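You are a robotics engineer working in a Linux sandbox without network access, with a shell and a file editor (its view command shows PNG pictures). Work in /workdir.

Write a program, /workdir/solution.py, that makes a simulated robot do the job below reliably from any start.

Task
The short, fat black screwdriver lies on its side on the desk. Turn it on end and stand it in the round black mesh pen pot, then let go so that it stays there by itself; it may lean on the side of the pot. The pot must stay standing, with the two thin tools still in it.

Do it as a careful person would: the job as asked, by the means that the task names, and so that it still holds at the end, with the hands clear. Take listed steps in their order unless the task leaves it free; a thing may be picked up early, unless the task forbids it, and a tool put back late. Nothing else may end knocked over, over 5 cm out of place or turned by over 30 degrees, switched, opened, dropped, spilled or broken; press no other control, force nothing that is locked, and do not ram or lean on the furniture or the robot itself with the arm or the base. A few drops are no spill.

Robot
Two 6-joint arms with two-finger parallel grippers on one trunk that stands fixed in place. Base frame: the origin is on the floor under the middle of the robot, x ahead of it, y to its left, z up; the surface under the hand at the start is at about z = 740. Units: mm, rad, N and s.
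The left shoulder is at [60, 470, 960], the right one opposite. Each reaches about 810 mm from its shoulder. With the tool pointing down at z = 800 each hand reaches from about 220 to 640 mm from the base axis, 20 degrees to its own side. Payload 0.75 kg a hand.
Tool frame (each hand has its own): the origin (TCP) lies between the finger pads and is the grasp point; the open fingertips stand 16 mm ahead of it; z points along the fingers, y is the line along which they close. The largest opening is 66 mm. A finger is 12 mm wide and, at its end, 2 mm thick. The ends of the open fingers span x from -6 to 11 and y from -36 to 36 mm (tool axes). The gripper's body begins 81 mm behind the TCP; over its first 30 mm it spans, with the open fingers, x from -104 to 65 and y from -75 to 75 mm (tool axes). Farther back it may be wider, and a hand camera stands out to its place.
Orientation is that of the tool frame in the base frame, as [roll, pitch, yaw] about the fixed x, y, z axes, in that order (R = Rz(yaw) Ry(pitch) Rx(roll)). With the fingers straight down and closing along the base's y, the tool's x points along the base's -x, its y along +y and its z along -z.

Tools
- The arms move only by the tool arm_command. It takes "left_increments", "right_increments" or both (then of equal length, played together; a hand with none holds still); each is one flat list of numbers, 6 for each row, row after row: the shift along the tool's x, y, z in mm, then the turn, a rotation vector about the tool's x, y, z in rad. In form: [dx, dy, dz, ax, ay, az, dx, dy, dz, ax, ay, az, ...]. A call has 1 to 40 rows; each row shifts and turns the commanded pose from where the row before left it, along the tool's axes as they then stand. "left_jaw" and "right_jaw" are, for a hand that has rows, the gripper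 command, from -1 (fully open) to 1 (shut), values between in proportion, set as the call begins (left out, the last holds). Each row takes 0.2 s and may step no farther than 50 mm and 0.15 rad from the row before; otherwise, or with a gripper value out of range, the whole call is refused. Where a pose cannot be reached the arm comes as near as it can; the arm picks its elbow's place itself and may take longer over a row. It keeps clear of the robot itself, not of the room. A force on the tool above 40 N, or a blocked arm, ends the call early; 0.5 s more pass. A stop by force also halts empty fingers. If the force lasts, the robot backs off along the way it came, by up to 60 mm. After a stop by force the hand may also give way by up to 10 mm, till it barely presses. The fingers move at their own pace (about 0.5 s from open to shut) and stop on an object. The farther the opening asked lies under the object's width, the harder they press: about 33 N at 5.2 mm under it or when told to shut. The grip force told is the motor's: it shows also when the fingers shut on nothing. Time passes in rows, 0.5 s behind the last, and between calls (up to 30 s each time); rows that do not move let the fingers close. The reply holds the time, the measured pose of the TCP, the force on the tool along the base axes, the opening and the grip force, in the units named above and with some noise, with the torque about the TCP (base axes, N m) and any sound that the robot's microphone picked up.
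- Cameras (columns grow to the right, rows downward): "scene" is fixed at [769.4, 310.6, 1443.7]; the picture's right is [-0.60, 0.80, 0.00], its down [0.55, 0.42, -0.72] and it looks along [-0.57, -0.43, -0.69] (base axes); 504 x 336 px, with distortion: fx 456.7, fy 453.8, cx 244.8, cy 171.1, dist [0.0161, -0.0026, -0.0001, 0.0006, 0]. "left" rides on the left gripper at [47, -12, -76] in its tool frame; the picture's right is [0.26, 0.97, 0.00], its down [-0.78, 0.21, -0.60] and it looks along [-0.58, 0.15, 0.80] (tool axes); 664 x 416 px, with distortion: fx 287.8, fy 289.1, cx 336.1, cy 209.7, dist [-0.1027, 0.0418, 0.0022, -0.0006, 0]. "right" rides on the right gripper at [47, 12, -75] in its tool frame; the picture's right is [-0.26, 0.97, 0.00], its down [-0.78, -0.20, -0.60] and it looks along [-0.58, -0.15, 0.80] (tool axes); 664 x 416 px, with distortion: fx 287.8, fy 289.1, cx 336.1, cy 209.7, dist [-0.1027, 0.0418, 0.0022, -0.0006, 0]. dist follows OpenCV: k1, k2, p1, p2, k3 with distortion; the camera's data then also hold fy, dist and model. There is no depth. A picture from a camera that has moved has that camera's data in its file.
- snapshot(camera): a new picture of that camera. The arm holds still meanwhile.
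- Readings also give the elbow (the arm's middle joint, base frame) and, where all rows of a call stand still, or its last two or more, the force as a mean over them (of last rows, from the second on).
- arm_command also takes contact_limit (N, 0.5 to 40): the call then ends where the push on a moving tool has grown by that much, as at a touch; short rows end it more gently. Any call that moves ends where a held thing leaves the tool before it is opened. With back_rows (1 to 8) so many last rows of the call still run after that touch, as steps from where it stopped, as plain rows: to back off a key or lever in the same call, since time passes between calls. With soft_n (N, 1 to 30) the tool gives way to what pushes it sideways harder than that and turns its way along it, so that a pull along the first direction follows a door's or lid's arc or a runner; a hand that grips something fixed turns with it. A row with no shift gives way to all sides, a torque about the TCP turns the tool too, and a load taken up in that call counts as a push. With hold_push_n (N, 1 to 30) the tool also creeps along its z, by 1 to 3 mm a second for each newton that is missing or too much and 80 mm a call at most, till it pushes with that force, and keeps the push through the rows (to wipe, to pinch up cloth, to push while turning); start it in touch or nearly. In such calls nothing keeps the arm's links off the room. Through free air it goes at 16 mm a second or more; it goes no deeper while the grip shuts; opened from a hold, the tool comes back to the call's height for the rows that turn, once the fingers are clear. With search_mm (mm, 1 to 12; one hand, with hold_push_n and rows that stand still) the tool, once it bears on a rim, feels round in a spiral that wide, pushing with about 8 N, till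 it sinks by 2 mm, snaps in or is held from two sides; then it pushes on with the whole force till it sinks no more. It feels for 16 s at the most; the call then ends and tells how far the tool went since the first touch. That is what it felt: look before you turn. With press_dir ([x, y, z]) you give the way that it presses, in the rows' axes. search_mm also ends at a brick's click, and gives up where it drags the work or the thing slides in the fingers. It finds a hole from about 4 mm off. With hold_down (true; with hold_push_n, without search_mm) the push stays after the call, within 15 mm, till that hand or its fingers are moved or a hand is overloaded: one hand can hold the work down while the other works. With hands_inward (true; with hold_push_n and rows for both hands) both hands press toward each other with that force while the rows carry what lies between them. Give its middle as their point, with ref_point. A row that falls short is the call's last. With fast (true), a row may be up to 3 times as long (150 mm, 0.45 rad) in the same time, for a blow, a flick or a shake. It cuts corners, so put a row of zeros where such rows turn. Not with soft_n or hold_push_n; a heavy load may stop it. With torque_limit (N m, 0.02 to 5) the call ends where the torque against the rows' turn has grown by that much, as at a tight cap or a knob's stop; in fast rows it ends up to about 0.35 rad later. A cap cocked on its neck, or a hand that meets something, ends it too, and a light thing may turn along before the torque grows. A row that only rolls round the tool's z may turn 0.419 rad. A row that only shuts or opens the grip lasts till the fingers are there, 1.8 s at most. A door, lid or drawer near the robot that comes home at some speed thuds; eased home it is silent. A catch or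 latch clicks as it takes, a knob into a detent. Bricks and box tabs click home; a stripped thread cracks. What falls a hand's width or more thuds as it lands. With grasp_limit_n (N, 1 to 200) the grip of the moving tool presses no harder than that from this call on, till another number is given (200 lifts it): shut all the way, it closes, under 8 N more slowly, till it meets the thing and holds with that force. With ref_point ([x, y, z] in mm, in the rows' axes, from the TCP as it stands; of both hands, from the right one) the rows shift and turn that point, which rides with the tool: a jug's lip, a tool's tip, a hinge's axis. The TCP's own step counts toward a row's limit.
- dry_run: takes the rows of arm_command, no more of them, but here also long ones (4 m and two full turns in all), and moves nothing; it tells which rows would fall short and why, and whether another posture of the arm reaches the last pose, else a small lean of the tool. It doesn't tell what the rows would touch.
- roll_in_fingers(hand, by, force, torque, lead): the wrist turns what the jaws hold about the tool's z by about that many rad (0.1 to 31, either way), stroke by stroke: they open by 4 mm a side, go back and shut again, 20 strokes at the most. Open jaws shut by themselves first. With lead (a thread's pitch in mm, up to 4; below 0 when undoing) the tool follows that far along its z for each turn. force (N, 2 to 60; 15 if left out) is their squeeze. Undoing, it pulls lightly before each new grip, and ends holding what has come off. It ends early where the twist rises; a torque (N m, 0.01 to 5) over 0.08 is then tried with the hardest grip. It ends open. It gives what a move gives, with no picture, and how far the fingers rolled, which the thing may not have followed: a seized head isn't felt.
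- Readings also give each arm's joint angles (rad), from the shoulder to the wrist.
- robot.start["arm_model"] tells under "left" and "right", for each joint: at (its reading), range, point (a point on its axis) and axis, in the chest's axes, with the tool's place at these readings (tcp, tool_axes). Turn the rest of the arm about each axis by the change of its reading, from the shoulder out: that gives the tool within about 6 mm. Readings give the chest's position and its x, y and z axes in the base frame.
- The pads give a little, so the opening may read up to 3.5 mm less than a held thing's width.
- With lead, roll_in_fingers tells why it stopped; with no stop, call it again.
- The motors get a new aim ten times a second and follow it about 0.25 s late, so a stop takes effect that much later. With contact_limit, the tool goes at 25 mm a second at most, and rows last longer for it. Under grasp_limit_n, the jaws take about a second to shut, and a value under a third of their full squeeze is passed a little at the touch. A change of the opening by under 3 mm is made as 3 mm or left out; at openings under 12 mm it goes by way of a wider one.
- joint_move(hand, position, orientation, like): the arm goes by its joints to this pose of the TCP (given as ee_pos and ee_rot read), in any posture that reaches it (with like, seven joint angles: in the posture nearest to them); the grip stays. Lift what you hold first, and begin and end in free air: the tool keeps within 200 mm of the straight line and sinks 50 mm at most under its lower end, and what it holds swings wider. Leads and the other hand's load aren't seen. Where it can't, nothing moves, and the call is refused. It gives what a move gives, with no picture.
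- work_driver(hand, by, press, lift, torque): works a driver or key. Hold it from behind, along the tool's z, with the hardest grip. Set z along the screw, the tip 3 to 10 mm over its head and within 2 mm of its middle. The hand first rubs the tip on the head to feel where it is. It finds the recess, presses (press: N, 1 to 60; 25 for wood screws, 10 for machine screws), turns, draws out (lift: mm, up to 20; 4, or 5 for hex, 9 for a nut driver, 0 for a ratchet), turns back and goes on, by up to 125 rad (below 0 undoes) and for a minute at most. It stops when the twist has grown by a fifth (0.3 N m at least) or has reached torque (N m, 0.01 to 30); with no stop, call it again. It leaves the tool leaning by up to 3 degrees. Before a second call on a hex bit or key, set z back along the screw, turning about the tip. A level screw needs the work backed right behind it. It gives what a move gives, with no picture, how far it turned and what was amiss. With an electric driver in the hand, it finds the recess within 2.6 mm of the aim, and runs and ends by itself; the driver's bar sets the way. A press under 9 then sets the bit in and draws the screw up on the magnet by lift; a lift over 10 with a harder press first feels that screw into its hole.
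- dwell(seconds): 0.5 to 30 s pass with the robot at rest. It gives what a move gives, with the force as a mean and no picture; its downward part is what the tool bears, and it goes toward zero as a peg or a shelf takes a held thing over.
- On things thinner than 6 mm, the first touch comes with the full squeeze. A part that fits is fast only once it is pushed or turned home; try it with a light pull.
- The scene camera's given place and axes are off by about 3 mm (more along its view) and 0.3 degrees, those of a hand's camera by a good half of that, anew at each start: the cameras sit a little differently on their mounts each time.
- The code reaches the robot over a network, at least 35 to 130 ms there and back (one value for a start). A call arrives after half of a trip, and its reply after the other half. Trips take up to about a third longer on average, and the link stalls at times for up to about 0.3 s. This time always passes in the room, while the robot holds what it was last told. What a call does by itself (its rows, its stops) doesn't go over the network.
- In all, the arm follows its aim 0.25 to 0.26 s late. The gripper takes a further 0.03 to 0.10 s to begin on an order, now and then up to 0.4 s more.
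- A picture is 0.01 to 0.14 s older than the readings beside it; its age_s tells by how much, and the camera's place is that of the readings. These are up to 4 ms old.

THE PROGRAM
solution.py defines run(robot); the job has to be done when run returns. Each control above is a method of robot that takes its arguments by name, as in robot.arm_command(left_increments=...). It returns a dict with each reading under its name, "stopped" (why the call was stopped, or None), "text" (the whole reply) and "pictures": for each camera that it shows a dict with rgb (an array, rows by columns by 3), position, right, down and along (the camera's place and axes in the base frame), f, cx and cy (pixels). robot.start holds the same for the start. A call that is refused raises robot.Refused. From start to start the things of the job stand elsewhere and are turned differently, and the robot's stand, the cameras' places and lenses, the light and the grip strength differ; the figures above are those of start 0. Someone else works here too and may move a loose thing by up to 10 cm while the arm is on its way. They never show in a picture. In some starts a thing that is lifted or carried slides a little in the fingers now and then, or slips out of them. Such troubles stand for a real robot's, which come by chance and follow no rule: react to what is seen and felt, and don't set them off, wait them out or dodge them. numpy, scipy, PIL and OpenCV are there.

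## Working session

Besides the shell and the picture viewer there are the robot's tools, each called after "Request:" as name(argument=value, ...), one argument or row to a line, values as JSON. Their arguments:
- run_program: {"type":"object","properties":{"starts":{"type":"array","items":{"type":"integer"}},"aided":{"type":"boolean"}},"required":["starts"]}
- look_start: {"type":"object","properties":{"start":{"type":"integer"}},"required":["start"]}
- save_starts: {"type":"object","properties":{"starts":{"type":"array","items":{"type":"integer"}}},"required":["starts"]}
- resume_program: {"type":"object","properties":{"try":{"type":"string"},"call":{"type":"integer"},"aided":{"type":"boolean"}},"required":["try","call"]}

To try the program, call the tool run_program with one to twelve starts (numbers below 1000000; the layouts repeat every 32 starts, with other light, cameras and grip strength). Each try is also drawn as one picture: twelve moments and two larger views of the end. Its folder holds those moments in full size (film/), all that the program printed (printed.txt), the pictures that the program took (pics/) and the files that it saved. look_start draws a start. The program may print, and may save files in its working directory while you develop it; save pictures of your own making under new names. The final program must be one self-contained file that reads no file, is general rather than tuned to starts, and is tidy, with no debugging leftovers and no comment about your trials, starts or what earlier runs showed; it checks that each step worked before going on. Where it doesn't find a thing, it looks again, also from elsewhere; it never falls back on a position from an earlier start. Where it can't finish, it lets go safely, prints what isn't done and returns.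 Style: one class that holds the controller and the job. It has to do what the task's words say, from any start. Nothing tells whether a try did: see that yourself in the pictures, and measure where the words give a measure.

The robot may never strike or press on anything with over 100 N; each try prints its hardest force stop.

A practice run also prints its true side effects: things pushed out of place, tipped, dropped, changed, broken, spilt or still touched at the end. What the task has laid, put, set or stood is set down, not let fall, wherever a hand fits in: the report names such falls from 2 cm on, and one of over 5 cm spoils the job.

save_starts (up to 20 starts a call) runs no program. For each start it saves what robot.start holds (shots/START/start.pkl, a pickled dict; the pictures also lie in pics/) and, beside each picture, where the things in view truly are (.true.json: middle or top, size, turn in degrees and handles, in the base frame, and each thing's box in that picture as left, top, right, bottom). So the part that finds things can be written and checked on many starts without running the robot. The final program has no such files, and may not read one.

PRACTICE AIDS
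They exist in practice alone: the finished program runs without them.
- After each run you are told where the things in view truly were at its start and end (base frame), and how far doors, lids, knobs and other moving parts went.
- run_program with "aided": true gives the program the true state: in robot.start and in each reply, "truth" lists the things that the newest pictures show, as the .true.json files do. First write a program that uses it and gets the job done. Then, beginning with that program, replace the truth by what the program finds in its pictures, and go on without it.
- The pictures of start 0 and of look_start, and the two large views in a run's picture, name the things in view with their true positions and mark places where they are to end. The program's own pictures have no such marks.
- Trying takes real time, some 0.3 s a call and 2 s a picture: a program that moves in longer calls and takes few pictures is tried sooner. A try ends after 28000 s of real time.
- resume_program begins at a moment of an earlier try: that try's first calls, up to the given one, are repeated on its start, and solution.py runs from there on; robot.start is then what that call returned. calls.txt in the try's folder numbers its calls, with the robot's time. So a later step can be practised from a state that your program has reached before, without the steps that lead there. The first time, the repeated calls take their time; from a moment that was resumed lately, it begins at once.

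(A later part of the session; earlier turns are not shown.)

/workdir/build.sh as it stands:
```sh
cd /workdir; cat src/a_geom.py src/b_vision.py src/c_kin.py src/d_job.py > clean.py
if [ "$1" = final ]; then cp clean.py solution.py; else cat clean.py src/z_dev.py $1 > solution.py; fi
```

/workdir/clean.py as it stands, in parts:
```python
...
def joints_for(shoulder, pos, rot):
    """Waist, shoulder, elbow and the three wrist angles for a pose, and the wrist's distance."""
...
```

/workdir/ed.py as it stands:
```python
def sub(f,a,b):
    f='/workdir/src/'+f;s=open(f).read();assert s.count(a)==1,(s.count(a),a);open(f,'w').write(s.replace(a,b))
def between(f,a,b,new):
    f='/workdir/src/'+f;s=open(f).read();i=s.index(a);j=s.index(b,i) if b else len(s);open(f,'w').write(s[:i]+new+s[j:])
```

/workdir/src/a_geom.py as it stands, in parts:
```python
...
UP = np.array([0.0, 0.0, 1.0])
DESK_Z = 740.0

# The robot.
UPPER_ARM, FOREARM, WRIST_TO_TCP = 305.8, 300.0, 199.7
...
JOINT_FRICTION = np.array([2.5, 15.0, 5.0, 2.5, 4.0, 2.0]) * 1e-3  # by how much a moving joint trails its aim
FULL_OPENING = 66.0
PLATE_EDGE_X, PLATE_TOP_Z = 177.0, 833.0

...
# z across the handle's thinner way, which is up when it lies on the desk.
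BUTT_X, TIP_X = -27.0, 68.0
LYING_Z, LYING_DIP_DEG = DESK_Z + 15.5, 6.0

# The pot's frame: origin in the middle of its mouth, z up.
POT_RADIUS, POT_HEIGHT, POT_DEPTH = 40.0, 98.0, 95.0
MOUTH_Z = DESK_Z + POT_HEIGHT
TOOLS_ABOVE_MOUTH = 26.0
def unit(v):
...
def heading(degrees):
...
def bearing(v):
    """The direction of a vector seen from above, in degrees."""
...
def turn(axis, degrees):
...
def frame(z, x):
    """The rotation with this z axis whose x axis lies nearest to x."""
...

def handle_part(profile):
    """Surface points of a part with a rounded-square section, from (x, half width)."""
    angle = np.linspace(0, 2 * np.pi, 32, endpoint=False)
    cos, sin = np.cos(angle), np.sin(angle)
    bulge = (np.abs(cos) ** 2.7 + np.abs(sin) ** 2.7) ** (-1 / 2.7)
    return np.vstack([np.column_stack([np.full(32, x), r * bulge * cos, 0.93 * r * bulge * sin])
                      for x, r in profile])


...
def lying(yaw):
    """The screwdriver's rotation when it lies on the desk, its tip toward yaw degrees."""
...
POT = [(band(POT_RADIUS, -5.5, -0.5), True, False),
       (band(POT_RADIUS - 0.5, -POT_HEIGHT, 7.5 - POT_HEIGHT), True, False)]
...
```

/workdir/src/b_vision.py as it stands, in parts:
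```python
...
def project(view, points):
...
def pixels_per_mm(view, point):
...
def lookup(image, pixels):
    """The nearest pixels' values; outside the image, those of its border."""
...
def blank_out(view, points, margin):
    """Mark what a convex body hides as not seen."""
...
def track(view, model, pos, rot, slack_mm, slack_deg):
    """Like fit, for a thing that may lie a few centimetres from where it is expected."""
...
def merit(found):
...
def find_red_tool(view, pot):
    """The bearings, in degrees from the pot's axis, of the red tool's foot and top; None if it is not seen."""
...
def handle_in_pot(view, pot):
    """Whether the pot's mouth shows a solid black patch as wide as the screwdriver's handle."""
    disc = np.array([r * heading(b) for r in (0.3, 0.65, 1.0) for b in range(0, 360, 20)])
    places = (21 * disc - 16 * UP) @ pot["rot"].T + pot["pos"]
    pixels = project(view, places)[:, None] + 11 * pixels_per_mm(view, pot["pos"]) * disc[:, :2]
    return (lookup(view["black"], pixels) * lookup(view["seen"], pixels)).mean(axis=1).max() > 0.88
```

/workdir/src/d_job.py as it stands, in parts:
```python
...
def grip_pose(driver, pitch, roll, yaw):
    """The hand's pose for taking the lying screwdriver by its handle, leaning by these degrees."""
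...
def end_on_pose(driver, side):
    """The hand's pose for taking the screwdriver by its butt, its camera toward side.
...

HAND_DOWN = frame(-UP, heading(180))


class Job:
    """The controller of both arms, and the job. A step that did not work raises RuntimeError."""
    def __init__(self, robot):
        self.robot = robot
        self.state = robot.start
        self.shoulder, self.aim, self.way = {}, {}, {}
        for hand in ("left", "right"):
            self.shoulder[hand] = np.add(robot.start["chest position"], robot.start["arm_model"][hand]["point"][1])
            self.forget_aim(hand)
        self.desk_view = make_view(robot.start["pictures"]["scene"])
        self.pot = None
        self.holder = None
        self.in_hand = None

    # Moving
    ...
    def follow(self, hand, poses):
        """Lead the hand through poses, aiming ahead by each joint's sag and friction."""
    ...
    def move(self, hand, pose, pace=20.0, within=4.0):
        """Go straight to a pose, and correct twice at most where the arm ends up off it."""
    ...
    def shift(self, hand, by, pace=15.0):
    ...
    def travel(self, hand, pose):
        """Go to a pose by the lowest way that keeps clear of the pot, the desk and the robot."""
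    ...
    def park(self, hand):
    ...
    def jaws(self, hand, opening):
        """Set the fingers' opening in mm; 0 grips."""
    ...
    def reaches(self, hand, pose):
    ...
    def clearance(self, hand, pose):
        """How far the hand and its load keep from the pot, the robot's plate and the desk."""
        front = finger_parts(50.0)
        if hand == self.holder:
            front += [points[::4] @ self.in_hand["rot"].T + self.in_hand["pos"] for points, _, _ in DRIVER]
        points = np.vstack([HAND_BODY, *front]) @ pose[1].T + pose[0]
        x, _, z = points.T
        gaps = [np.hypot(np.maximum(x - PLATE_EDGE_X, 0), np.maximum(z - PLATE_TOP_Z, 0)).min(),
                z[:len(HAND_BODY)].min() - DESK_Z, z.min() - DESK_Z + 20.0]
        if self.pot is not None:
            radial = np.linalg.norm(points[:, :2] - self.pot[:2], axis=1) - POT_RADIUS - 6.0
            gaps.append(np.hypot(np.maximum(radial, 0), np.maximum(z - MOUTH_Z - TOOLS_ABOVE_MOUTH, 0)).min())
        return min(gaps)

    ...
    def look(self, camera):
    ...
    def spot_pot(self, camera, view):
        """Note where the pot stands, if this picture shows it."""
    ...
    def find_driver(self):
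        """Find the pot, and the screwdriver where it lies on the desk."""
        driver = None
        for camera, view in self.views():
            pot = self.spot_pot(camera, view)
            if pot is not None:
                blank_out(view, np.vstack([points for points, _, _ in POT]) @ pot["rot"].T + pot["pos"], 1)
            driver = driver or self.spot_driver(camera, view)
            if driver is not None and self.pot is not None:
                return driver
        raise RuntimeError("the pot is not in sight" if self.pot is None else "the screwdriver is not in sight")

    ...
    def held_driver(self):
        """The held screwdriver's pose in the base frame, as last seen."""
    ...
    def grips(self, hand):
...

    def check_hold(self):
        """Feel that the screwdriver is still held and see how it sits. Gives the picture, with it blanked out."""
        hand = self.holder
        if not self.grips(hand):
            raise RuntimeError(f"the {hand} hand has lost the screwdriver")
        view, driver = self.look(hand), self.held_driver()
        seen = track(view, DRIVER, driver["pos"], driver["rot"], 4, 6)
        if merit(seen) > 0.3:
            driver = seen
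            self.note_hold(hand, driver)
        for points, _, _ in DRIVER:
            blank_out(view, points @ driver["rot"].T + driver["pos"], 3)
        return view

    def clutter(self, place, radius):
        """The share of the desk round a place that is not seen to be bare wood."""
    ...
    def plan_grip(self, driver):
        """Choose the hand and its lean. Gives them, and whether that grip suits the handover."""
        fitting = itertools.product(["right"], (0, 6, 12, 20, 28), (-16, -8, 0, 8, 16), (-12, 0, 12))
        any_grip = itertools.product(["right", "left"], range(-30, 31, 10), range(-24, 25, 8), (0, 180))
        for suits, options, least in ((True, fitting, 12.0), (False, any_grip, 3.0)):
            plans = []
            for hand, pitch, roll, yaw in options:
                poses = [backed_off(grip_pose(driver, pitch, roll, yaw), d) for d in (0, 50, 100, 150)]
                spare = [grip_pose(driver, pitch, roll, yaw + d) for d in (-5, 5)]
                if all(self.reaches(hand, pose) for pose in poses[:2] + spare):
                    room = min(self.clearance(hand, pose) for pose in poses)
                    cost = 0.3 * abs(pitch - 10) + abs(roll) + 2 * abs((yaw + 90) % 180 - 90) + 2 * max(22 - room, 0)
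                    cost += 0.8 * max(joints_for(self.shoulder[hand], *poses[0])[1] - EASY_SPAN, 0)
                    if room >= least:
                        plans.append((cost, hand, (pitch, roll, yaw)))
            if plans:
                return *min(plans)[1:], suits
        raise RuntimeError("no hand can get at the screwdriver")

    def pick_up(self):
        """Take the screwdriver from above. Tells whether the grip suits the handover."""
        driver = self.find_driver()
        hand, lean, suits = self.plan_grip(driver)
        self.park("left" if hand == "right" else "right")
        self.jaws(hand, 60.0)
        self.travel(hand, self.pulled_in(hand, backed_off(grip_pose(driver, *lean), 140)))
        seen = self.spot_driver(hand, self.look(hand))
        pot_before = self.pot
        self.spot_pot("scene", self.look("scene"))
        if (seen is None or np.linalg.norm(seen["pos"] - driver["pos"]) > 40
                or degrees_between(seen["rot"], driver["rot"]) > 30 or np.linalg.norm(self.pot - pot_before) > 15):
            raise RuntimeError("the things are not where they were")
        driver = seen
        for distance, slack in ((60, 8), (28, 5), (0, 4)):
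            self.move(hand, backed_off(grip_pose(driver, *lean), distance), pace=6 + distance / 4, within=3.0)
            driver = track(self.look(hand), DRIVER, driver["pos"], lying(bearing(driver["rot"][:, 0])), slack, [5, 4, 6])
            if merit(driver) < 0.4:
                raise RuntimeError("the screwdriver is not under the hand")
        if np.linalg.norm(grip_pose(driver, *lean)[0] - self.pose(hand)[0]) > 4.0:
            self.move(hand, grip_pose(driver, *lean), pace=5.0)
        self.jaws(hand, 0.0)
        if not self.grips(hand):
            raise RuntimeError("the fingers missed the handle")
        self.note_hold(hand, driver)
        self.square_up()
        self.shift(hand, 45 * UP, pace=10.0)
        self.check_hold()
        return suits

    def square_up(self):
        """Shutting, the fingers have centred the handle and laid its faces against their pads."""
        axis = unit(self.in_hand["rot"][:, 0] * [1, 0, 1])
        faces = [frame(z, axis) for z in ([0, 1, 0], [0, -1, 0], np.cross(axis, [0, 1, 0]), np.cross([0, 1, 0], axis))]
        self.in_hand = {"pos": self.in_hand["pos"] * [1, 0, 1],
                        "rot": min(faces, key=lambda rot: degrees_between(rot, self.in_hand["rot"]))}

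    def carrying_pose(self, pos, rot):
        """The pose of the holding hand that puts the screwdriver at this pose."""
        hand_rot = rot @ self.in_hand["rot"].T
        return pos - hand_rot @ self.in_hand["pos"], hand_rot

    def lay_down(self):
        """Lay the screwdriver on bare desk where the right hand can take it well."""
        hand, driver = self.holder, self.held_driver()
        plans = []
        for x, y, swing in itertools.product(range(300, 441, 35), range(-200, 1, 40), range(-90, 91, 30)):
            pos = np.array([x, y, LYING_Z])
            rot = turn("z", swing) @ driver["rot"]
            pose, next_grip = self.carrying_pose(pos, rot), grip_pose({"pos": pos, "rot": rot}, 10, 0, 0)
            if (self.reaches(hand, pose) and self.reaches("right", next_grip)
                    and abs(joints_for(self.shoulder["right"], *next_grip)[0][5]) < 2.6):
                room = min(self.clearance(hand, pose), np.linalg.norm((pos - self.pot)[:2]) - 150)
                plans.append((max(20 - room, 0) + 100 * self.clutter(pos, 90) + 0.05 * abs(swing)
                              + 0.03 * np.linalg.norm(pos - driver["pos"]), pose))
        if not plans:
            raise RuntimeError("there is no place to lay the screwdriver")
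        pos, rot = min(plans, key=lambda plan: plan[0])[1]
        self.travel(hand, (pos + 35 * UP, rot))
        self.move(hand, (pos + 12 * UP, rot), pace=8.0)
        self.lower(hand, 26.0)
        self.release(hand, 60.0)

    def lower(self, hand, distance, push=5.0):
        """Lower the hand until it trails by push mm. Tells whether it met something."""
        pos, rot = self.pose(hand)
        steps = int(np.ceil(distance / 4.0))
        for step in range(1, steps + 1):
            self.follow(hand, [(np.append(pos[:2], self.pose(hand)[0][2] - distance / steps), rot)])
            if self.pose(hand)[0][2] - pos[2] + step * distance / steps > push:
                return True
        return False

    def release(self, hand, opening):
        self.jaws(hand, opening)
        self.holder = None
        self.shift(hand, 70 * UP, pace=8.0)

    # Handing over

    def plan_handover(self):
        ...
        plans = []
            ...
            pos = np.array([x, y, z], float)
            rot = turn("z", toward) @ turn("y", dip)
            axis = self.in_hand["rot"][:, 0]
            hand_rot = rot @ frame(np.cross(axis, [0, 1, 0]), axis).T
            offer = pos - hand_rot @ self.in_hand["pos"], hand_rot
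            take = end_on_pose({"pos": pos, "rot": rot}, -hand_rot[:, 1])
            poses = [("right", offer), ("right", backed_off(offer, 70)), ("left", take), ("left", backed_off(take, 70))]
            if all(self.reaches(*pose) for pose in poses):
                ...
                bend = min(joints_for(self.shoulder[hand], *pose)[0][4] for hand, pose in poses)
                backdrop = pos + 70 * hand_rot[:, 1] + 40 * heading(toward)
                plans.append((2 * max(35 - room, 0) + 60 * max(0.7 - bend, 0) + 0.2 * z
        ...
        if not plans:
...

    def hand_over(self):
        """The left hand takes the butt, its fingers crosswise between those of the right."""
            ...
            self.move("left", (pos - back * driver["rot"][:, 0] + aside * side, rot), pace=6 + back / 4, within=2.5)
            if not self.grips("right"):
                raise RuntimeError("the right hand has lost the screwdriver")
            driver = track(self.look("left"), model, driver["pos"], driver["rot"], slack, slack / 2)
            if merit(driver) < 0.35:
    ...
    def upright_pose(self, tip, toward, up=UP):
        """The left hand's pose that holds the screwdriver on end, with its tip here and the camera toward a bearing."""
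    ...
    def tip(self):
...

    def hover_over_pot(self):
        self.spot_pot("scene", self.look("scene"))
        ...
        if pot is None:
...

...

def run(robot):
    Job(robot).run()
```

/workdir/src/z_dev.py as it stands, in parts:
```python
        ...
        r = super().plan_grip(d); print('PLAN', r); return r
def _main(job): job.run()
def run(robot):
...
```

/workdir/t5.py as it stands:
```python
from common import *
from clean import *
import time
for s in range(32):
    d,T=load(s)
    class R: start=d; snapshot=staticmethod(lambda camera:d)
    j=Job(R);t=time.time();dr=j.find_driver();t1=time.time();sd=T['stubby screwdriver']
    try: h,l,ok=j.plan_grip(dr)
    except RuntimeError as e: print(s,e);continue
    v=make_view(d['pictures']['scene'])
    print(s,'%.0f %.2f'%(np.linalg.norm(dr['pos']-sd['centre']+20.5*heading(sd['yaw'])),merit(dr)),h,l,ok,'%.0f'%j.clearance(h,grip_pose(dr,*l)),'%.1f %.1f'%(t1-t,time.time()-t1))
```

View /workdir/pics/m.png

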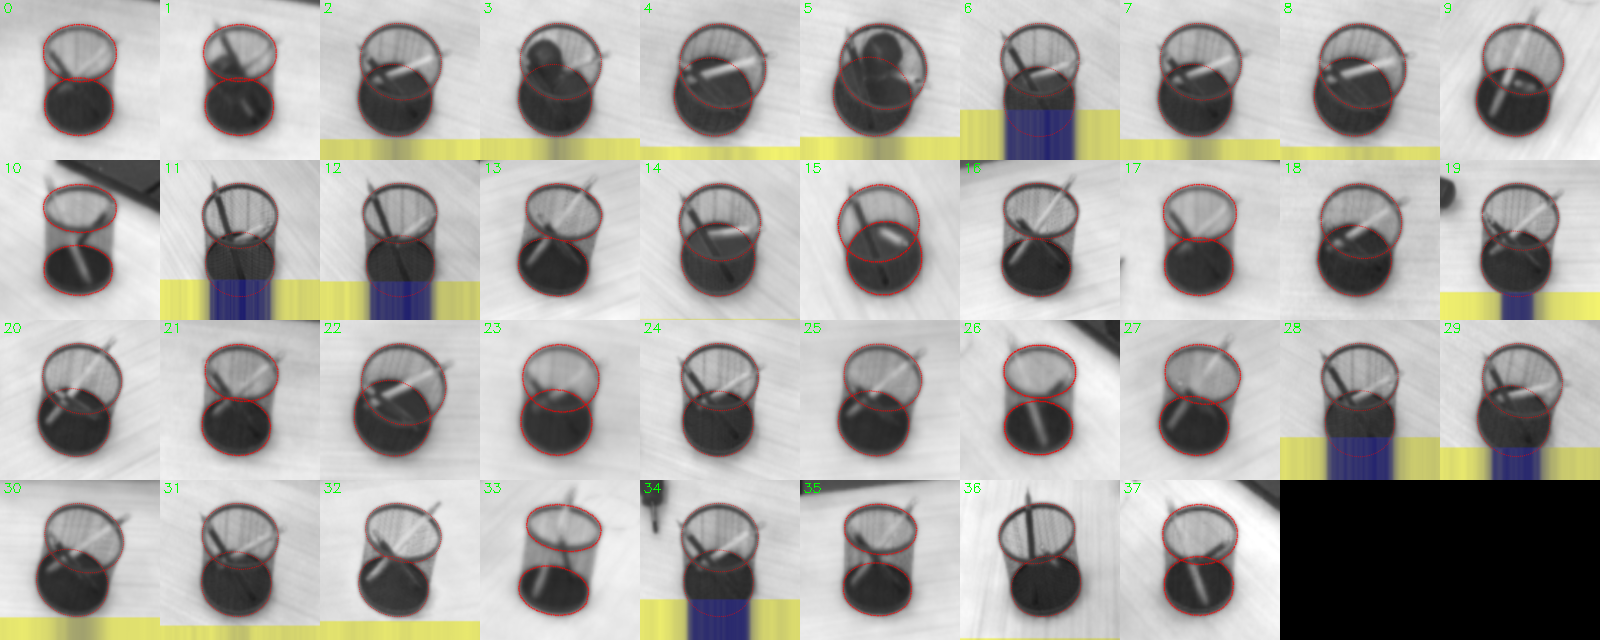

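```bash
cd /workdir && cat > e3.py <<'E'
from ed import *
sub('b_vision.py','''    disc = np.array([r * heading(b) for r in (0.3, 0.65, 1.0) for b in range(0, 360, 20)])
''','''    blank_out(view, POT[1][0] @ pot["rot"].T + pot["pos"], 1)
    disc = np.array([r * heading(b) for r in (0.3, 0.65, 1.0) for b in range(0, 360, 20)])
''')
sub('b_vision.py','"""Whether the pot\'s mouth shows a solid black patch as wide as the screwdriver\'s handle."""',
 '"""Whether the pot shows, beside its dark floor, a solid black patch like the screwdriver\'s handle."""')
sub('d_job.py','''HAND_DOWN = frame(-UP, heading(180))


''','')
sub('a_geom.py','FULL_OPENING = 66.0\n','HAND_DOWN = np.diag([-1.0, 1.0, -1.0])\nFULL_OPENING = 66.0\n')
sub('a_geom.py','BUTT_X, TIP_X = -27.0, 68.0\n','BUTT_X, TIP_X = -27.0, 68.0\nHANDLE_WIDTH = 32.3  # the fingers read more across its wider way and less across its thinner way\n')
sub('d_job.py','''        if merit(seen) > 0.3:
            driver = seen''','''        if seen["match"] > 0.76 and seen["shown"] > 0.4:
            driver = seen''')
between('d_job.py','    def square_up(self):','    # Handing over','''    def square_up(self):
        """Shutting, the fingers have centred the handle and laid its faces against their pads."""
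        axis, pads = unit(self.in_hand["rot"][:, 0] * [1, 0, 1]), [0, 1, 0]
        thin_way = pads if self.state[self.holder + "_width"] < HANDLE_WIDTH else np.cross(axis, pads)
        self.in_hand = {"pos": self.in_hand["pos"] * [1, 0, 1], "rot": frame(thin_way, axis)}

    def held_end_on(self):
        return self.holder == "left" and self.in_hand["rot"][2, 0] > 0.7

    def butt_on_offer(self):
        """Whether the right hand holds the screwdriver so that the left can get at its butt."""
        axis = self.in_hand["rot"][:, 0]
        return self.holder == "right" and axis[0] < -0.75 and axis[2] > -0.25 and self.in_hand["pos"][0] > -7.0

    def lay_down(self):
        """Lay the screwdriver on bare desk where the right hand can take it well."""
        hand, driver = self.holder, self.held_driver()
        dip = 45.0 if self.held_end_on() else LYING_DIP_DEG
        height = max(LYING_Z, DESK_Z + TIP_X * np.sin(np.radians(dip)))
        plans = []
        for x, y, swing in itertools.product(range(300, 441, 35), range(-200, 1, 40), range(-180, 180, 30)):
            pos, yaw = np.array([x, y, height]), bearing(driver["rot"][:, 0]) + swing
            pose, next_grip = self.carrying_pose(pos, yaw, dip), grip_pose({"pos": pos, "rot": lying(yaw)}, 10, 0, 0)
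            if self.reaches(hand, pose):
                room = min(self.clearance(hand, pose), np.linalg.norm((pos - self.pot)[:2]) - 150)
                handy = self.reaches("right", next_grip) and abs(joints_for(self.shoulder["right"], *next_grip)[0][5]) < 2.6
                plans.append((max(20 - room, 0) + 100 * self.clutter(pos, 90) + 0.05 * abs(swing)
                              + 0.03 * np.linalg.norm(pos - driver["pos"]) + 50 * (not handy), pose))
        if not plans:
            raise RuntimeError("there is no place to lay the screwdriver")
        pos, rot = min(plans, key=lambda plan: plan[0])[1]
        self.travel(hand, (pos + 35 * UP, rot))
        self.move(hand, (pos + 12 * UP, rot), pace=8.0)
        self.lower(-UP, 30.0, 5.0)
        self.release(60.0)

    def carrying_pose(self, pos, yaw, dip):
        """The holding hand's pose that has the handle at pos and the tip toward yaw, dipping by dip degrees."""
        axis = self.in_hand["rot"][:, 0]
        upper_side = np.cross(axis, [0, 1, 0]) * (1 if axis[0] < 0 or self.held_end_on() else -1)
        rot = turn("z", yaw) @ turn("y", dip) @ frame(upper_side, axis).T
        return pos - rot @ self.in_hand["pos"], rot

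    def lower(self, way, distance, push):
        """Lower the screwdriver until the soft arm trails its aim by push mm, then take that push off."""
        hand, step = self.holder, 4.0
        pos, rot = self.pose(hand)
        sent = gone = 0.0
        while gone < distance and sent - gone < push:
            self.follow(hand, [(pos + (gone + step) * way, rot)])
            sent, gone = sent + step, (self.pose(hand)[0] - pos) @ way
            self.feel_hold()
        self.follow(hand, [(self.pose(hand)[0] - max(sent - gone - 7.0, 1.0) * way, rot)])

    def release(self, opening):
        hand = self.holder
        self.jaws(hand, opening)
        self.holder = None
        self.shift(hand, 70 * UP, pace=8.0)

''')
sub('d_job.py','''    def check_hold(self):
        """Feel that the screwdriver is still held and see how it sits. Gives the picture, with it blanked out."""
        hand = self.holder
        if not self.grips(hand):
            raise RuntimeError(f"the {hand} hand has lost the screwdriver")
''','''    def feel_hold(self):
        if not self.grips(self.holder):
            raise RuntimeError(f"the {self.holder} hand has lost the screwdriver")

    def check_hold(self):
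        """Feel that the screwdriver is still held and see how it sits. Gives the picture, with it blanked out."""
        hand = self.holder
        self.feel_hold()
''')
sub('d_job.py','''            if not self.grips("right"):
                raise RuntimeError("the right hand has lost the screwdriver")
''','''            self.feel_hold()
''')
sub('d_job.py','''            rot = turn("z", toward) @ turn("y", dip)
            axis = self.in_hand["rot"][:, 0]
            hand_rot = rot @ frame(np.cross(axis, [0, 1, 0]), axis).T
            offer = pos - hand_rot @ self.in_hand["pos"], hand_rot
            take = end_on_pose({"pos": pos, "rot": rot}, -hand_rot[:, 1])
''','''            offer = self.carrying_pose(pos, toward, dip)
            take = end_on_pose({"pos": pos, "rot": turn("z", toward) @ turn("y", dip)}, -offer[1][:, 1])
''')
sub('d_job.py','70 * hand_rot[:, 1]','70 * offer[1][:, 1]')
sub('d_job.py','''        """Choose the hand and its lean. Gives them, and whether that grip suits the handover."""''','''        """Choose the hand and its lean: a grip that suits the handover if there is one, else any."""''')
sub('d_job.py','for suits, options, least in ((True, fitting, 12.0), (False, any_grip, 3.0)):','for options, least in ((fitting, 12.0), (any_grip, -8.0)):')
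sub('d_job.py','return *min(plans)[1:], suits','return min(plans)[1:]')
sub('d_job.py','''"""Take the screwdriver from above. Tells whether the grip suits the handover."""''','''"""Take the screwdriver from above, steering by the hand's camera."""''')
sub('d_job.py','hand, lean, suits = self.plan_grip','hand, lean = self.plan_grip')
sub('d_job.py','''        self.jaws(hand, 60.0)
        self.travel(hand, self.pulled_in''','''        self.jaws(hand, 60.0 if self.clearance(hand, grip_pose(driver, *lean)) > 10.0 else 48.0)
        self.travel(hand, self.pulled_in''')
sub('d_job.py','''        self.check_hold()
        return suits
''','''        self.check_hold()
''')
sub('d_job.py','''            gaps.append(np.hypot(np.maximum(radial, 0), np.maximum(z - MOUTH_Z - TOOLS_ABOVE_MOUTH, 0)).min())''',
'''            gaps.append(gap_to_edge(radial, z - MOUTH_Z - TOOLS_ABOVE_MOUTH))''')
sub('d_job.py','''        gaps = [np.hypot(np.maximum(x - PLATE_EDGE_X, 0), np.maximum(z - PLATE_TOP_Z, 0)).min(),
''','''        gaps = [gap_to_edge(x - PLATE_EDGE_X, z - PLATE_TOP_Z),
''')
sub('a_geom.py','def handle_part(profile):','''def gap_to_edge(beside, above):
    """How near points come to a body, from how far they lie beside and above it; below 0 is inside."""
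    outside = np.hypot(np.maximum(beside, 0), np.maximum(above, 0))
    return np.min(outside + np.minimum(np.maximum(beside, above), 0))


def handle_part(profile):''')
sub('d_job.py','raise RuntimeError("the pot is not in sight" if','raise LookupError("the pot is not in sight" if')
between('d_job.py','    def hover_over_pot(self):','def run(robot):','''    def survey_pot(self):
        """Look into the pot from beside it. Gives the pot, the camera's bearing that keeps the fingers
        off the thin tools, and the direction across these."""
        self.spot_pot("scene", self.look("scene"))
        toward = bearing(self.shoulder["left"] - self.pot)
        aside = 45 * heading(toward) + 80 * heading(toward + 90)
        self.travel("left", self.upright_pose(self.pot + aside + (TOOLS_ABOVE_MOUTH + 18) * UP, toward))
        view = self.check_hold()
        pot = self.spot_pot("left", view)
        if pot is None:
            raise RuntimeError("the left hand does not see the pot")
        foot, top = find_red_tool(view, pot) or (toward + 180, toward)
        return pot, toward + (top - toward + 90) % 180 - 90, heading(bearing(heading(top) - heading(foot)) + 90)

    def put_tip(self, pot, toward, height, aside=0.0, pace=10.0):
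        """Bring the tip to a height over the pot's mouth, the screwdriver parallel to the pot's axis."""
        pose = self.upright_pose(pot["pos"] + pot["rot"] @ (height * UP + aside), toward, pot["rot"][:, 2])
        self.move("left", pose, pace, within=2.5)

    def see_pot_below(self, pot, slack):
        seen = track(self.check_hold(), POT, pot["pos"], pot["rot"], slack, [1.5, 1.5, 0.1])
        return seen if merit(seen) > 0.35 else None

    def tip_over_floor(self, pot):
        return (self.tip() - pot["pos"]) @ pot["rot"][:, 2] + POT_DEPTH

    def stand_in_pot(self):
        """Lower the screwdriver to the pot's floor and let go."""
        pot, toward, across = self.survey_pot()
        self.maybe_in_pot = True
        for height, slack in ((TOOLS_ABOVE_MOUTH + 12, 8), (-5, 5), (-30, 4)):
            self.put_tip(pot, toward, height)
            pot = self.see_pot_below(pot, slack)
            if pot is None:
                raise RuntimeError("the pot is not under the screwdriver")
        for sweep, push in ((11.0, 11.0), (14.0, 22.0)):
            # The handle would wedge between the thin tools, so the shaft parts them first.
            for side in (0, 1, -1, 0):
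                self.put_tip(pot, toward, -60.0, side * sweep * across, pace=5.0)
            pot = self.see_pot_below(pot, 4) or pot
            self.put_tip(pot, toward, -66.0, pace=5.0)
            self.lower(-pot["rot"][:, 2], 50.0, push)
            if self.tip_over_floor(pot) < 9.0:
                self.release(self.state["left_width"] + 10.0)
                return
        raise RuntimeError("the screwdriver does not reach the pot's floor")

    def stands_in_pot(self):
        """Look, from several sides if need be, whether the pot is upright with the screwdriver in it."""
        self.jaws("left", FULL_OPENING)
        self.spot_pot("scene", self.look("scene"))
        for swing in (0, -70, 60):
            toward = heading(bearing(self.shoulder["left"] - self.pot) + swing)
            self.travel("left", (self.pot + 85 * toward + 70 * UP, frame(-UP, toward)))
            view = self.look("left")
            pot = self.spot_pot("left", view)
            if pot is not None and handle_in_pot(view, pot):
                return True
        return False

    # The whole job

    def recover(self):
        """After a setback: feel who holds the screwdriver, and draw the hands back."""
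        self.state = self.robot.dwell(seconds=1.0)
        if self.holder is not None and not self.grips(self.holder):
            self.holder = None
        for hand in ("left", "right"):
            if hand != self.holder:
                if self.state[hand + "_grip_force"] > 5.0:
                    self.jaws(hand, 44.0)
                if self.pose(hand)[0][2] < 960:
                    self.shift(hand, -60 * self.pose(hand)[1][:, 2], pace=12.0)
        if self.held_end_on():
            self.shift("left", max(MOUTH_Z + TOOLS_ABOVE_MOUTH + 15 - self.tip()[2], 0.0) * UP, pace=8.0)
        self.park("right" if self.holder == "left" else "left")

    def advance(self):
        """Take the next step. Tells whether the job is done."""
        if self.held_end_on():
            self.stand_in_pot()
        elif self.butt_on_offer():
            self.hand_over()
        elif self.holder is not None:
            self.lay_down()
        elif self.maybe_in_pot and self.stands_in_pot():
            self.park("left")
            return True
        else:
            self.maybe_in_pot = False
            self.pick_up()
        return False

    def give_up(self):
        print("Not done: the screwdriver is not seen to stand in the pot.")
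        try:
            self.recover()
            if self.holder is not None:
                self.lay_down()
            for hand in ("left", "right"):
                self.park(hand)
        except (RuntimeError, self.robot.Refused) as setback:
            print("The hands could not be drawn clear:", setback)

    def run(self):
        setbacks, shaken = 0, False
        for _ in range(MAX_STEPS):
            try:
                if shaken:
                    self.recover()
                    shaken = False
                if self.advance():
                    print("Done: the screwdriver stands in the pot.")
                    return
            except (RuntimeError, LookupError, self.robot.Refused) as setback:
                print("Setback:", setback)
                setbacks, shaken = setbacks + 1, True
                if setbacks == MAX_SETBACKS or isinstance(setback, LookupError):
                    break
        self.give_up()


''')
sub('d_job.py','''        self.in_hand = None
''','''        self.in_hand = {"pos": np.zeros(3), "rot": np.eye(3)}
        self.maybe_in_pot = False
''')
sub('a_geom.py','DESK_Z = 740.0\n','DESK_Z = 740.0\nMAX_STEPS, MAX_SETBACKS = 40, 12\n')
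sub('z_dev.py','def _main(job)','''    def survey_pot(s):
        r = super().survey_pot(); print('  SURVEY toward %.0f across %.0f' % (r[1], bearing(r[2]))); return r
    def put_tip(s, pot, toward, height, aside=0.0, pace=10.0):
        super().put_tip(pot, toward, height, aside, pace)
        if s.truth and height < -50: s.look('left')
    def lower(s, *a):
        super().lower(*a)
        if s.truth: s.look(s.holder)
    def tip_over_floor(s, pot):
        g = super().tip_over_floor(pot); print('GAP %.1f' % g, s.truth.get('stubby screwdriver', {}).get('centre')); return g
_hip = handle_in_pot
def handle_in_pot(view, pot):
    r = _hip(view, pot)
    disc = np.array([r * heading(b) for r in (0.3, 0.65, 1.0) for b in range(0, 360, 20)])
    pixels = project(view, (21 * disc - 16 * UP) @ pot["rot"].T + pot["pos"])[:, None] + 11 * pixels_per_mm(view, pot["pos"]) * disc[:, :2]
    print('BLOB %.2f' % (lookup(view["black"], pixels) * lookup(view["seen"], pixels)).mean(axis=1).max()); return r
def _main(job)''')
E
python3 e3.py && sh build.sh && python3 -c "import solution" && python3 t5.py | tail -12
```

```text
Traceback (most recent call last):
  File "/workdir/t5.py", line 8, in <module>
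    try: h,l,ok=j.plan_grip(dr)
         ^^^^^^
ValueError: not enough values to unpack (expected 3, got 2)
```

```bash
cd /workdir && python3 - <<'E'
from ed import *
sub('d_job.py','(1 if axis[0] < 0 or self.held_end_on() else -1)','(1 if axis[0] < 0 else -1)')
E
sed -i 's/try: h,l,ok=j.plan_grip(dr)/try: h,l=j.plan_grip(dr);ok=0/' t5.py; sh build.sh; python3 t5.py | cut -c1-150 | tail -32 | sed -n '1,4p;12p'
```

```text
0 5 0.99 right (12, 0, 0) 0 24 0.8 0.1
1 5 0.98 right (12, 0, 0) 0 24 0.6 0.1
2 5 1.00 right (10, 0, 180) 0 25 0.6 0.2
3 3 0.98 right (0, -16, 0) 0 22 0.8 0.1
11 4 0.88 right (10, -24, 0) 0 19 1.0 0.1
```

Request:
run_program(
  starts=[0,3,4,6,7,8],
  aided=true,
)

```text
start 0: the program ran to its end; ended at 105 s after 94 calls; force stops 0; side effects: none; picture: runs/010_start0/film.png
truly, at the start (base frame, mm): stubby screwdriver middle [351.0, -127.0, 756.0], turned 8.0 degrees; pen pot middle [480.0, 100.0, 789.0], turned 90.0 degrees; fibreglass brush middle [469.0, 109.0, 803.0], turned 90.0 degrees; pin vice middle [491.0, 92.0, 803.0], turned 90.0 degrees; lid middle [640.0, -400.0, 813.0], turned 90.0 degrees; tin of grey paint middle [640.0, -400.0, 775.0], turned 90.0 degrees; jeweller's screwdriver middle [676.0, -83.0, 746.0], turned 93.0 degrees
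truly, at the end (base frame, mm): stubby screwdriver middle [477.0, 107.0, 792.0], turned 179.0 degrees; pen pot middle [478.0, 103.0, 789.0], turned 86.0 degrees; fibreglass brush middle [462.0, 112.0, 803.0], turned 56.0 degrees; pin vice middle [488.0, 89.0, 803.0], turned 92.0 degrees; lid middle [640.0, -400.0, 813.0], turned 90.0 degrees; glue bottle cap middle [610.0, -500.0, 820.0], turned 90.0 degrees; degreaser bottle cap middle [470.0, -700.0, 872.0], turned 102.0 degrees; tin of grey paint middle [640.0, -400.0, 775.0], turned 90.0 degrees
truly, parts that move: tweezer arm turns from 0 (shut) to 5 (open) degrees: 0 at the start, 0 to 0 on the way, 0 at the end; left catch of the spares tub turns from 0 (shut) to 90 (open) degrees: -0 at the start, -0 to -0 on the way, -0 at the end; right catch of the spares tub turns from 0 (shut) to 90 (open) degrees: -0 at the start, -0 to -0 on the way, -0 at the end
PLAN ('right', (12, 0, 0))
GAP 8.0 [477.0, 106.0, 807.0]
BLOB 0.97
Done: the screwdriver stands in the pot.

start 3: the program ran to its end; ended at 249 s after 215 calls; force stops 4, the hardest at 40 N; side effects: none; picture: runs/010_start3/film.png
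truly, at the start (base frame, mm): stubby screwdriver middle [425.0, -15.0, 756.0], turned 169.0 degrees; pen pot middle [430.0, 100.0, 789.0], turned 90.0 degrees; fibreglass brush middle [419.0, 108.0, 803.0], turned 90.0 degrees; pin vice middle [441.0, 92.0, 803.0], turned 90.0 degrees
truly, at the end (base frame, mm): stubby screwdriver middle [425.0, 111.0, 792.0], turned 164.0 degrees; pen pot middle [428.0, 109.0, 789.0], turned 85.0 degrees; fibreglass brush middle [417.0, 127.0, 804.0], turned 120.0 degrees; pin vice middle [437.0, 93.0, 803.0], turned 88.0 degrees; lid middle [590.0, -400.0, 813.0], turned 90.0 degrees; glue bottle cap middle [560.0, -500.0, 820.0], turned 90.0 degrees; tin of grey paint middle [590.0, -400.0, 775.0], turned 90.0 degrees; spray bottle middle [390.0, 675.0, 875.0], turned 180.0 degrees; glue bottle middle [560.0, -500.0, 783.0], turned 90.0 degrees
truly, parts that move: tweezer arm turns from 0 (shut) to 5 (open) degrees: 0 at the start, 0 to 0 on the way, 0 at the end; right catch of the spares tub turns from 0 (shut) to 90 (open) degrees: -0 at the start, -0 to -0 on the way, -0 at the end; left catch of the spares tub turns from 0 (shut) to 90 (open) degrees: -0 at the start, -0 to -0 on the way, -0 at the end
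40 N (the readings are from after the stop); the commanded pose is now the measured one
PLAN ('right', (-10, -24, 0))
Setback: the right arm stopped: stopped in row 2 (right hand): the force on the tool passed its limit at 40 N (the readings are from after the stop); the commanded pose is now the measured one
PLAN ('right', (-10, -24, 0))
Setback: the right arm stopped: stopped in row 1 (right hand): the force on the tool passed its limit at 40 N (the readings are from after the stop); the commanded pose is now the measured one
PLAN ('right', (-10, -24, 0))
Setback: the right arm stopped: stopped in row 1 (right hand): the force on the tool passed its limit at 40 N (the readings are from after the stop); the commanded pose is now the measured one
PLAN ('right', (-10, -24, 0))
GAP 22.6 [423.0, 105.0, 817.0]
GAP -1.7 [425.0, 111.0, 793.0]
BLOB 0.94
Done: the screwdriver stands in the pot.

start 4: the program ran to its end; ended at 553 s after 651 calls; force stops 0; side effects: pin vice was pushed out of place; pen pot was pushed out of place; picture: runs/010_start4/film.png
truly, at the start (base frame, mm): stubby screwdriver middle [309.0, -212.0, 756.0], turned -109.0 degrees; pen pot middle [430.0, 50.0, 789.0], turned 90.0 degrees; fibreglass brush middle [419.0, 59.0, 803.0], turned 90.0 degrees; pin vice middle [441.0, 42.0, 803.0], turned 90.0 degrees; axle punch middle [622.0, 54.0, 746.0], turned 117.0 degrees; brass wheel gauge middle [629.0, -8.0, 745.0], turned 78.0 degrees; black tool tray middle [650.0, 24.0, 749.0], turned 95.0 degrees; tweezer arm middle [672.0, 23.0, 747.0], turned to 0.0 degrees (shut 0.0, open 5.0); steel tweezers middle [677.0, 26.0, 747.0], turned 99.0 degrees
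truly, at the end (base frame, mm): stubby screwdriver middle [333.0, 87.0, 791.0], turned -124.0 degrees; pen pot middle [337.0, 78.0, 789.0], turned 57.0 degrees; pin vice middle [315.0, 67.0, 805.0], turned 33.0 degrees; fibreglass brush middle [346.0, 65.0, 802.0], turned 96.0 degrees; spray bottle middle [390.0, 625.0, 875.0], turned -180.0 degrees; lid middle [590.0, -450.0, 813.0], turned 90.0 degrees; glue bottle cap middle [560.0, -550.0, 820.0], turned 90.0 degrees; tin of grey paint middle [590.0, -450.0, 775.0], turned 90.0 degrees; glue bottle middle [560.0, -550.0, 783.0], turned 90.0 degrees
truly, parts that move: tweezer arm turns from 0 (shut) to 5 (open) degrees: 0 at the start, 0 to 0 on the way, 0 at the end; spray bottle trigger turns from 0 (shut) to 20 (open) degrees: -0 at the start, -0 to -0 on the way, -0 at the end; left catch of the spares tub turns from 0 (shut) to 90 (open) degrees: -0 at the start, -0 to -0 on the way, -0 at the end; right catch of the spares tub turns from 0 (shut) to 90 (open) degrees: -0 at the start, -0 to -0 on the way, -0 at the end
2 [418.0, 60.0, 811.0]
GAP 14.2 [415.0, 66.0, 810.0]
Setback: the screwdriver does not reach the pot's floor
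GAP 15.8 [419.0, 55.0, 810.0]
GAP 20.1 [412.0, 54.0, 814.0]
Setback: the screwdriver does not reach the pot's floor
GAP 17.5 [403.0, 51.0, 815.0]
GAP 13.4 [397.0, 46.0, 816.0]
Setback: the screwdriver does not reach the pot's floor
GAP 14.0 [393.0, 48.0, 815.0]
GAP 11.6 [384.0, 47.0, 813.0]
Setback: the screwdriver does not reach the pot's floor
GAP 9.8 [372.0, 54.0, 812.0]
GAP 9.5 [367.0, 55.0, 812.0]
Setback: the screwdriver does not reach the pot's floor
GAP 9.1 [363.0, 58.0, 812.0]
GAP 9.5 [354.0, 62.0, 814.0]
Setback: the screwdriver does not reach the pot's floor
GAP 10.5 [347.0, 68.0, 815.0]
GAP 9.4 [339.0, 73.0, 815.0]
Setback: the screwdriver does not reach the pot's floor
GAP 8.8 [337.0, 74.0, 814.0]
BLOB 0.86
BLOB 0.77
BLOB 0.98
Done: the screwdriver stands in the pot.

start 6: the program ran to its end; ended at 100 s after 86 calls; force stops 0; side effects: none; picture: runs/010_start6/film.png
truly, at the start (base frame, mm): stubby screwdriver middle [398.0, -233.0, 756.0], turned 166.0 degrees; pen pot middle [380.0, 100.0, 789.0], turned 90.0 degrees; fibreglass brush middle [369.0, 109.0, 803.0], turned 90.0 degrees; pin vice middle [391.0, 92.0, 803.0], turned 90.0 degrees; axle punch middle [572.0, 104.0, 746.0], turned 117.0 degrees; brass wheel gauge middle [579.0, 42.0, 745.0], turned 78.0 degrees; black tool tray middle [600.0, 74.0, 749.0], turned 95.0 degrees; tweezer arm middle [622.0, 73.0, 747.0], turned to 0.0 degrees (shut 0.0, open 5.0); steel tweezers middle [627.0, 76.0, 747.0], turned 99.0 degrees; jeweller's screwdriver middle [576.0, -84.0, 746.0], turned 93.0 degrees; jeweller's screwdriver middle [600.0, -69.0, 746.0], turned 97.0 degrees; lid middle [540.0, -400.0, 813.0], turned 90.0 degrees; jeweller's screwdriver middle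 [628.0, -85.0, 746.0], turned 91.0 degrees
truly, at the end (base frame, mm): stubby screwdriver middle [377.0, 108.0, 792.0], turned -156.0 degrees; pen pot middle [379.0, 103.0, 789.0], turned 85.0 degrees; fibreglass brush middle [361.0, 114.0, 804.0], turned 119.0 degrees; lid middle [540.0, -400.0, 813.0], turned 90.0 degrees; glue bottle cap middle [510.0, -500.0, 820.0], turned 90.0 degrees; pin vice middle [384.0, 88.0, 803.0], turned 91.0 degrees; tin of grey paint middle [540.0, -400.0, 775.0], turned 90.0 degrees; glue bottle middle [510.0, -500.0, 783.0], turned 90.0 degrees; degreaser bottle cap middle [370.0, -700.0, 872.0], turned 102.0 degrees; bottle of degreaser middle [370.0, -700.0, 808.0], turned 102.0 degrees
truly, parts that move: tweezer arm turns from 0 (shut) to 5 (open) degrees: 0 at the start, 0 to 0 on the way, 0 at the end; right catch of the spares tub turns from 0 (shut) to 90 (open) degrees: -0 at the start, -0 to -0 on the way, -0 at the end
PLAN ('right', (12, 0, 0))
GAP -2.9 [377.0, 103.0, 793.0]
BLOB 0.97
Done: the screwdriver stands in the pot.

start 7: the program ran to its end; ended at 89 s after 83 calls; force stops 0; side effects: none; picture: runs/010_start7/film.png
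truly, at the start (base frame, mm): stubby screwdriver middle [328.0, -176.0, 756.0], turned 104.0 degrees; pen pot middle [380.0, 150.0, 789.0], turned 90.0 degrees; fibreglass brush middle [369.0, 158.0, 803.0], turned 90.0 degrees; pin vice middle [391.0, 142.0, 803.0], turned 90.0 degrees; lid middle [540.0, -350.0, 813.0], turned 90.0 degrees; axle punch middle [572.0, 154.0, 746.0], turned 117.0 degrees; jeweller's screwdriver middle [576.0, -34.0, 746.0], turned 93.0 degrees; brass wheel gauge middle [579.0, 92.0, 745.0], turned 78.0 degrees; tin of grey paint middle [540.0, -350.0, 775.0], turned 90.0 degrees; black tool tray middle [600.0, 124.0, 749.0], turned 95.0 degrees; jeweller's screwdriver middle [600.0, -20.0, 746.0], turned 97.0 degrees; tweezer arm middle [622.0, 123.0, 747.0], turned to 0.0 degrees (shut 0.0, open 5.0); jeweller's screwdriver middle [628.0, -35.0, 746.0], turned 91.0 degrees; steel tweezers middle [627.0, 125.0, 747.0], turned 99.0 degrees; jeweller's screwdriver middle [651.0, -12.0, 746.0], turned 98.0 degrees
truly, at the end (base frame, mm): stubby screwdriver middle [375.0, 158.0, 792.0], turned -179.0 degrees; pen pot middle [377.0, 156.0, 789.0], turned 90.0 degrees; fibreglass brush middle [360.0, 164.0, 803.0], turned 59.0 degrees; pin vice middle [389.0, 141.0, 804.0], turned 120.0 degrees; glue bottle cap middle [510.0, -450.0, 820.0], turned 90.0 degrees; lid middle [540.0, -350.0, 813.0], turned 90.0 degrees; glue bottle middle [510.0, -450.0, 783.0], turned 90.0 degrees; degreaser bottle cap middle [370.0, -650.0, 872.0], turned 102.0 degrees; tin of grey paint middle [540.0, -350.0, 775.0], turned 90.0 degrees; bottle of degreaser middle [370.0, -650.0, 808.0], turned 102.0 degrees; spray bottle middle [340.0, 725.0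, 875.0], turned 180.0 degrees; axle punch middle [572.0, 154.0, 746.0], turned 117.0 degrees
truly, parts that move: tweezer arm turns from 0 (shut) to 5 (open) degrees: 0 at the start, 0 to 0 on the way, 0 at the end; right catch of the spares tub turns from 0 (shut) to 90 (open) degrees: -0 at the start, -0 to -0 on the way, -0 at the end; left catch of the spares tub turns from 0 (shut) to 90 (open) degrees: -0 at the start, -0 to -0 on the way, -0 at the end
PLAN ('right', (12, 0, 0))
GAP -2.8 [375.0, 154.0, 792.0]
BLOB 0.96
Done: the screwdriver stands in the pot.

start 8: the program ran to its end; ended at 200 s after 192 calls; force stops 5, the hardest at 40 N; side effects: none; picture: runs/010_start8/film.png
truly, at the start (base frame, mm): stubby screwdriver middle [428.0, -8.0, 756.0], turned -13.0 degrees; pen pot middle [380.0, 150.0, 789.0], turned 90.0 degrees; fibreglass brush middle [369.0, 158.0, 803.0], turned 90.0 degrees; pin vice middle [391.0, 142.0, 803.0], turned 90.0 degrees; jeweller's screwdriver middle [576.0, -34.0, 746.0], turned 93.0 degrees; axle punch middle [572.0, 154.0, 746.0], turned 117.0 degrees; jeweller's screwdriver middle [600.0, -20.0, 746.0], turned 97.0 degrees
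truly, at the end (base frame, mm): stubby screwdriver middle [369.0, 165.0, 792.0], turned -121.0 degrees; pen pot middle [373.0, 168.0, 789.0], turned 88.0 degrees; fibreglass brush middle [362.0, 183.0, 803.0], turned 83.0 degrees; pin vice middle [389.0, 159.0, 804.0], turned 63.0 degrees; glue bottle cap middle [510.0, -450.0, 820.0], turned 90.0 degrees; lid middle [540.0, -350.0, 813.0], turned 90.0 degrees; glue bottle middle [510.0, -450.0, 783.0], turned 90.0 degrees; tin of grey paint middle [540.0, -350.0, 775.0], turned 90.0 degrees; degreaser bottle cap middle [370.0, -650.0, 872.0], turned 102.0 degrees; bottle of degreaser middle [370.0, -650.0, 808.0], turned 102.0 degrees; axle punch middle [572.0, 154.0, 746.0], turned 117.0 degrees
truly, parts that move: tweezer arm turns from 0 (shut) to 5 (open) degrees: 0 at the start, 0 to 0 on the way, 0 at the end; right catch of the spares tub turns from 0 (shut) to 90 (open) degrees: -0 at the start, -0 to -0 on the way, -0 at the end
s now the measured one
Setback: the left arm stopped: stopped in row 3 (left hand): the force on the tool passed its limit at 40 N (the readings are from after the stop); the commanded pose is now the measured one
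Setback: the left arm stopped: stopped in row 3 (left hand): the force on the tool passed its limit at 40 N (the readings are from after the stop); the commanded pose is now the measured one
Setback: the left arm stopped: stopped in row 3 (left hand): the force on the tool passed its limit at 40 N (the readings are from after the stop); the commanded pose is now the measured one
Setback: the left arm stopped: stopped in row 4 (left hand): the force on the tool passed its limit at 40 N (the readings are from after the stop); the commanded pose is now the measured one
GAP 13.4 [374.0, 155.0, 809.0]
GAP -2.3 [373.0, 161.0, 792.0]
BLOB 0.99
Done: the screwdriver stands in the pot.
```

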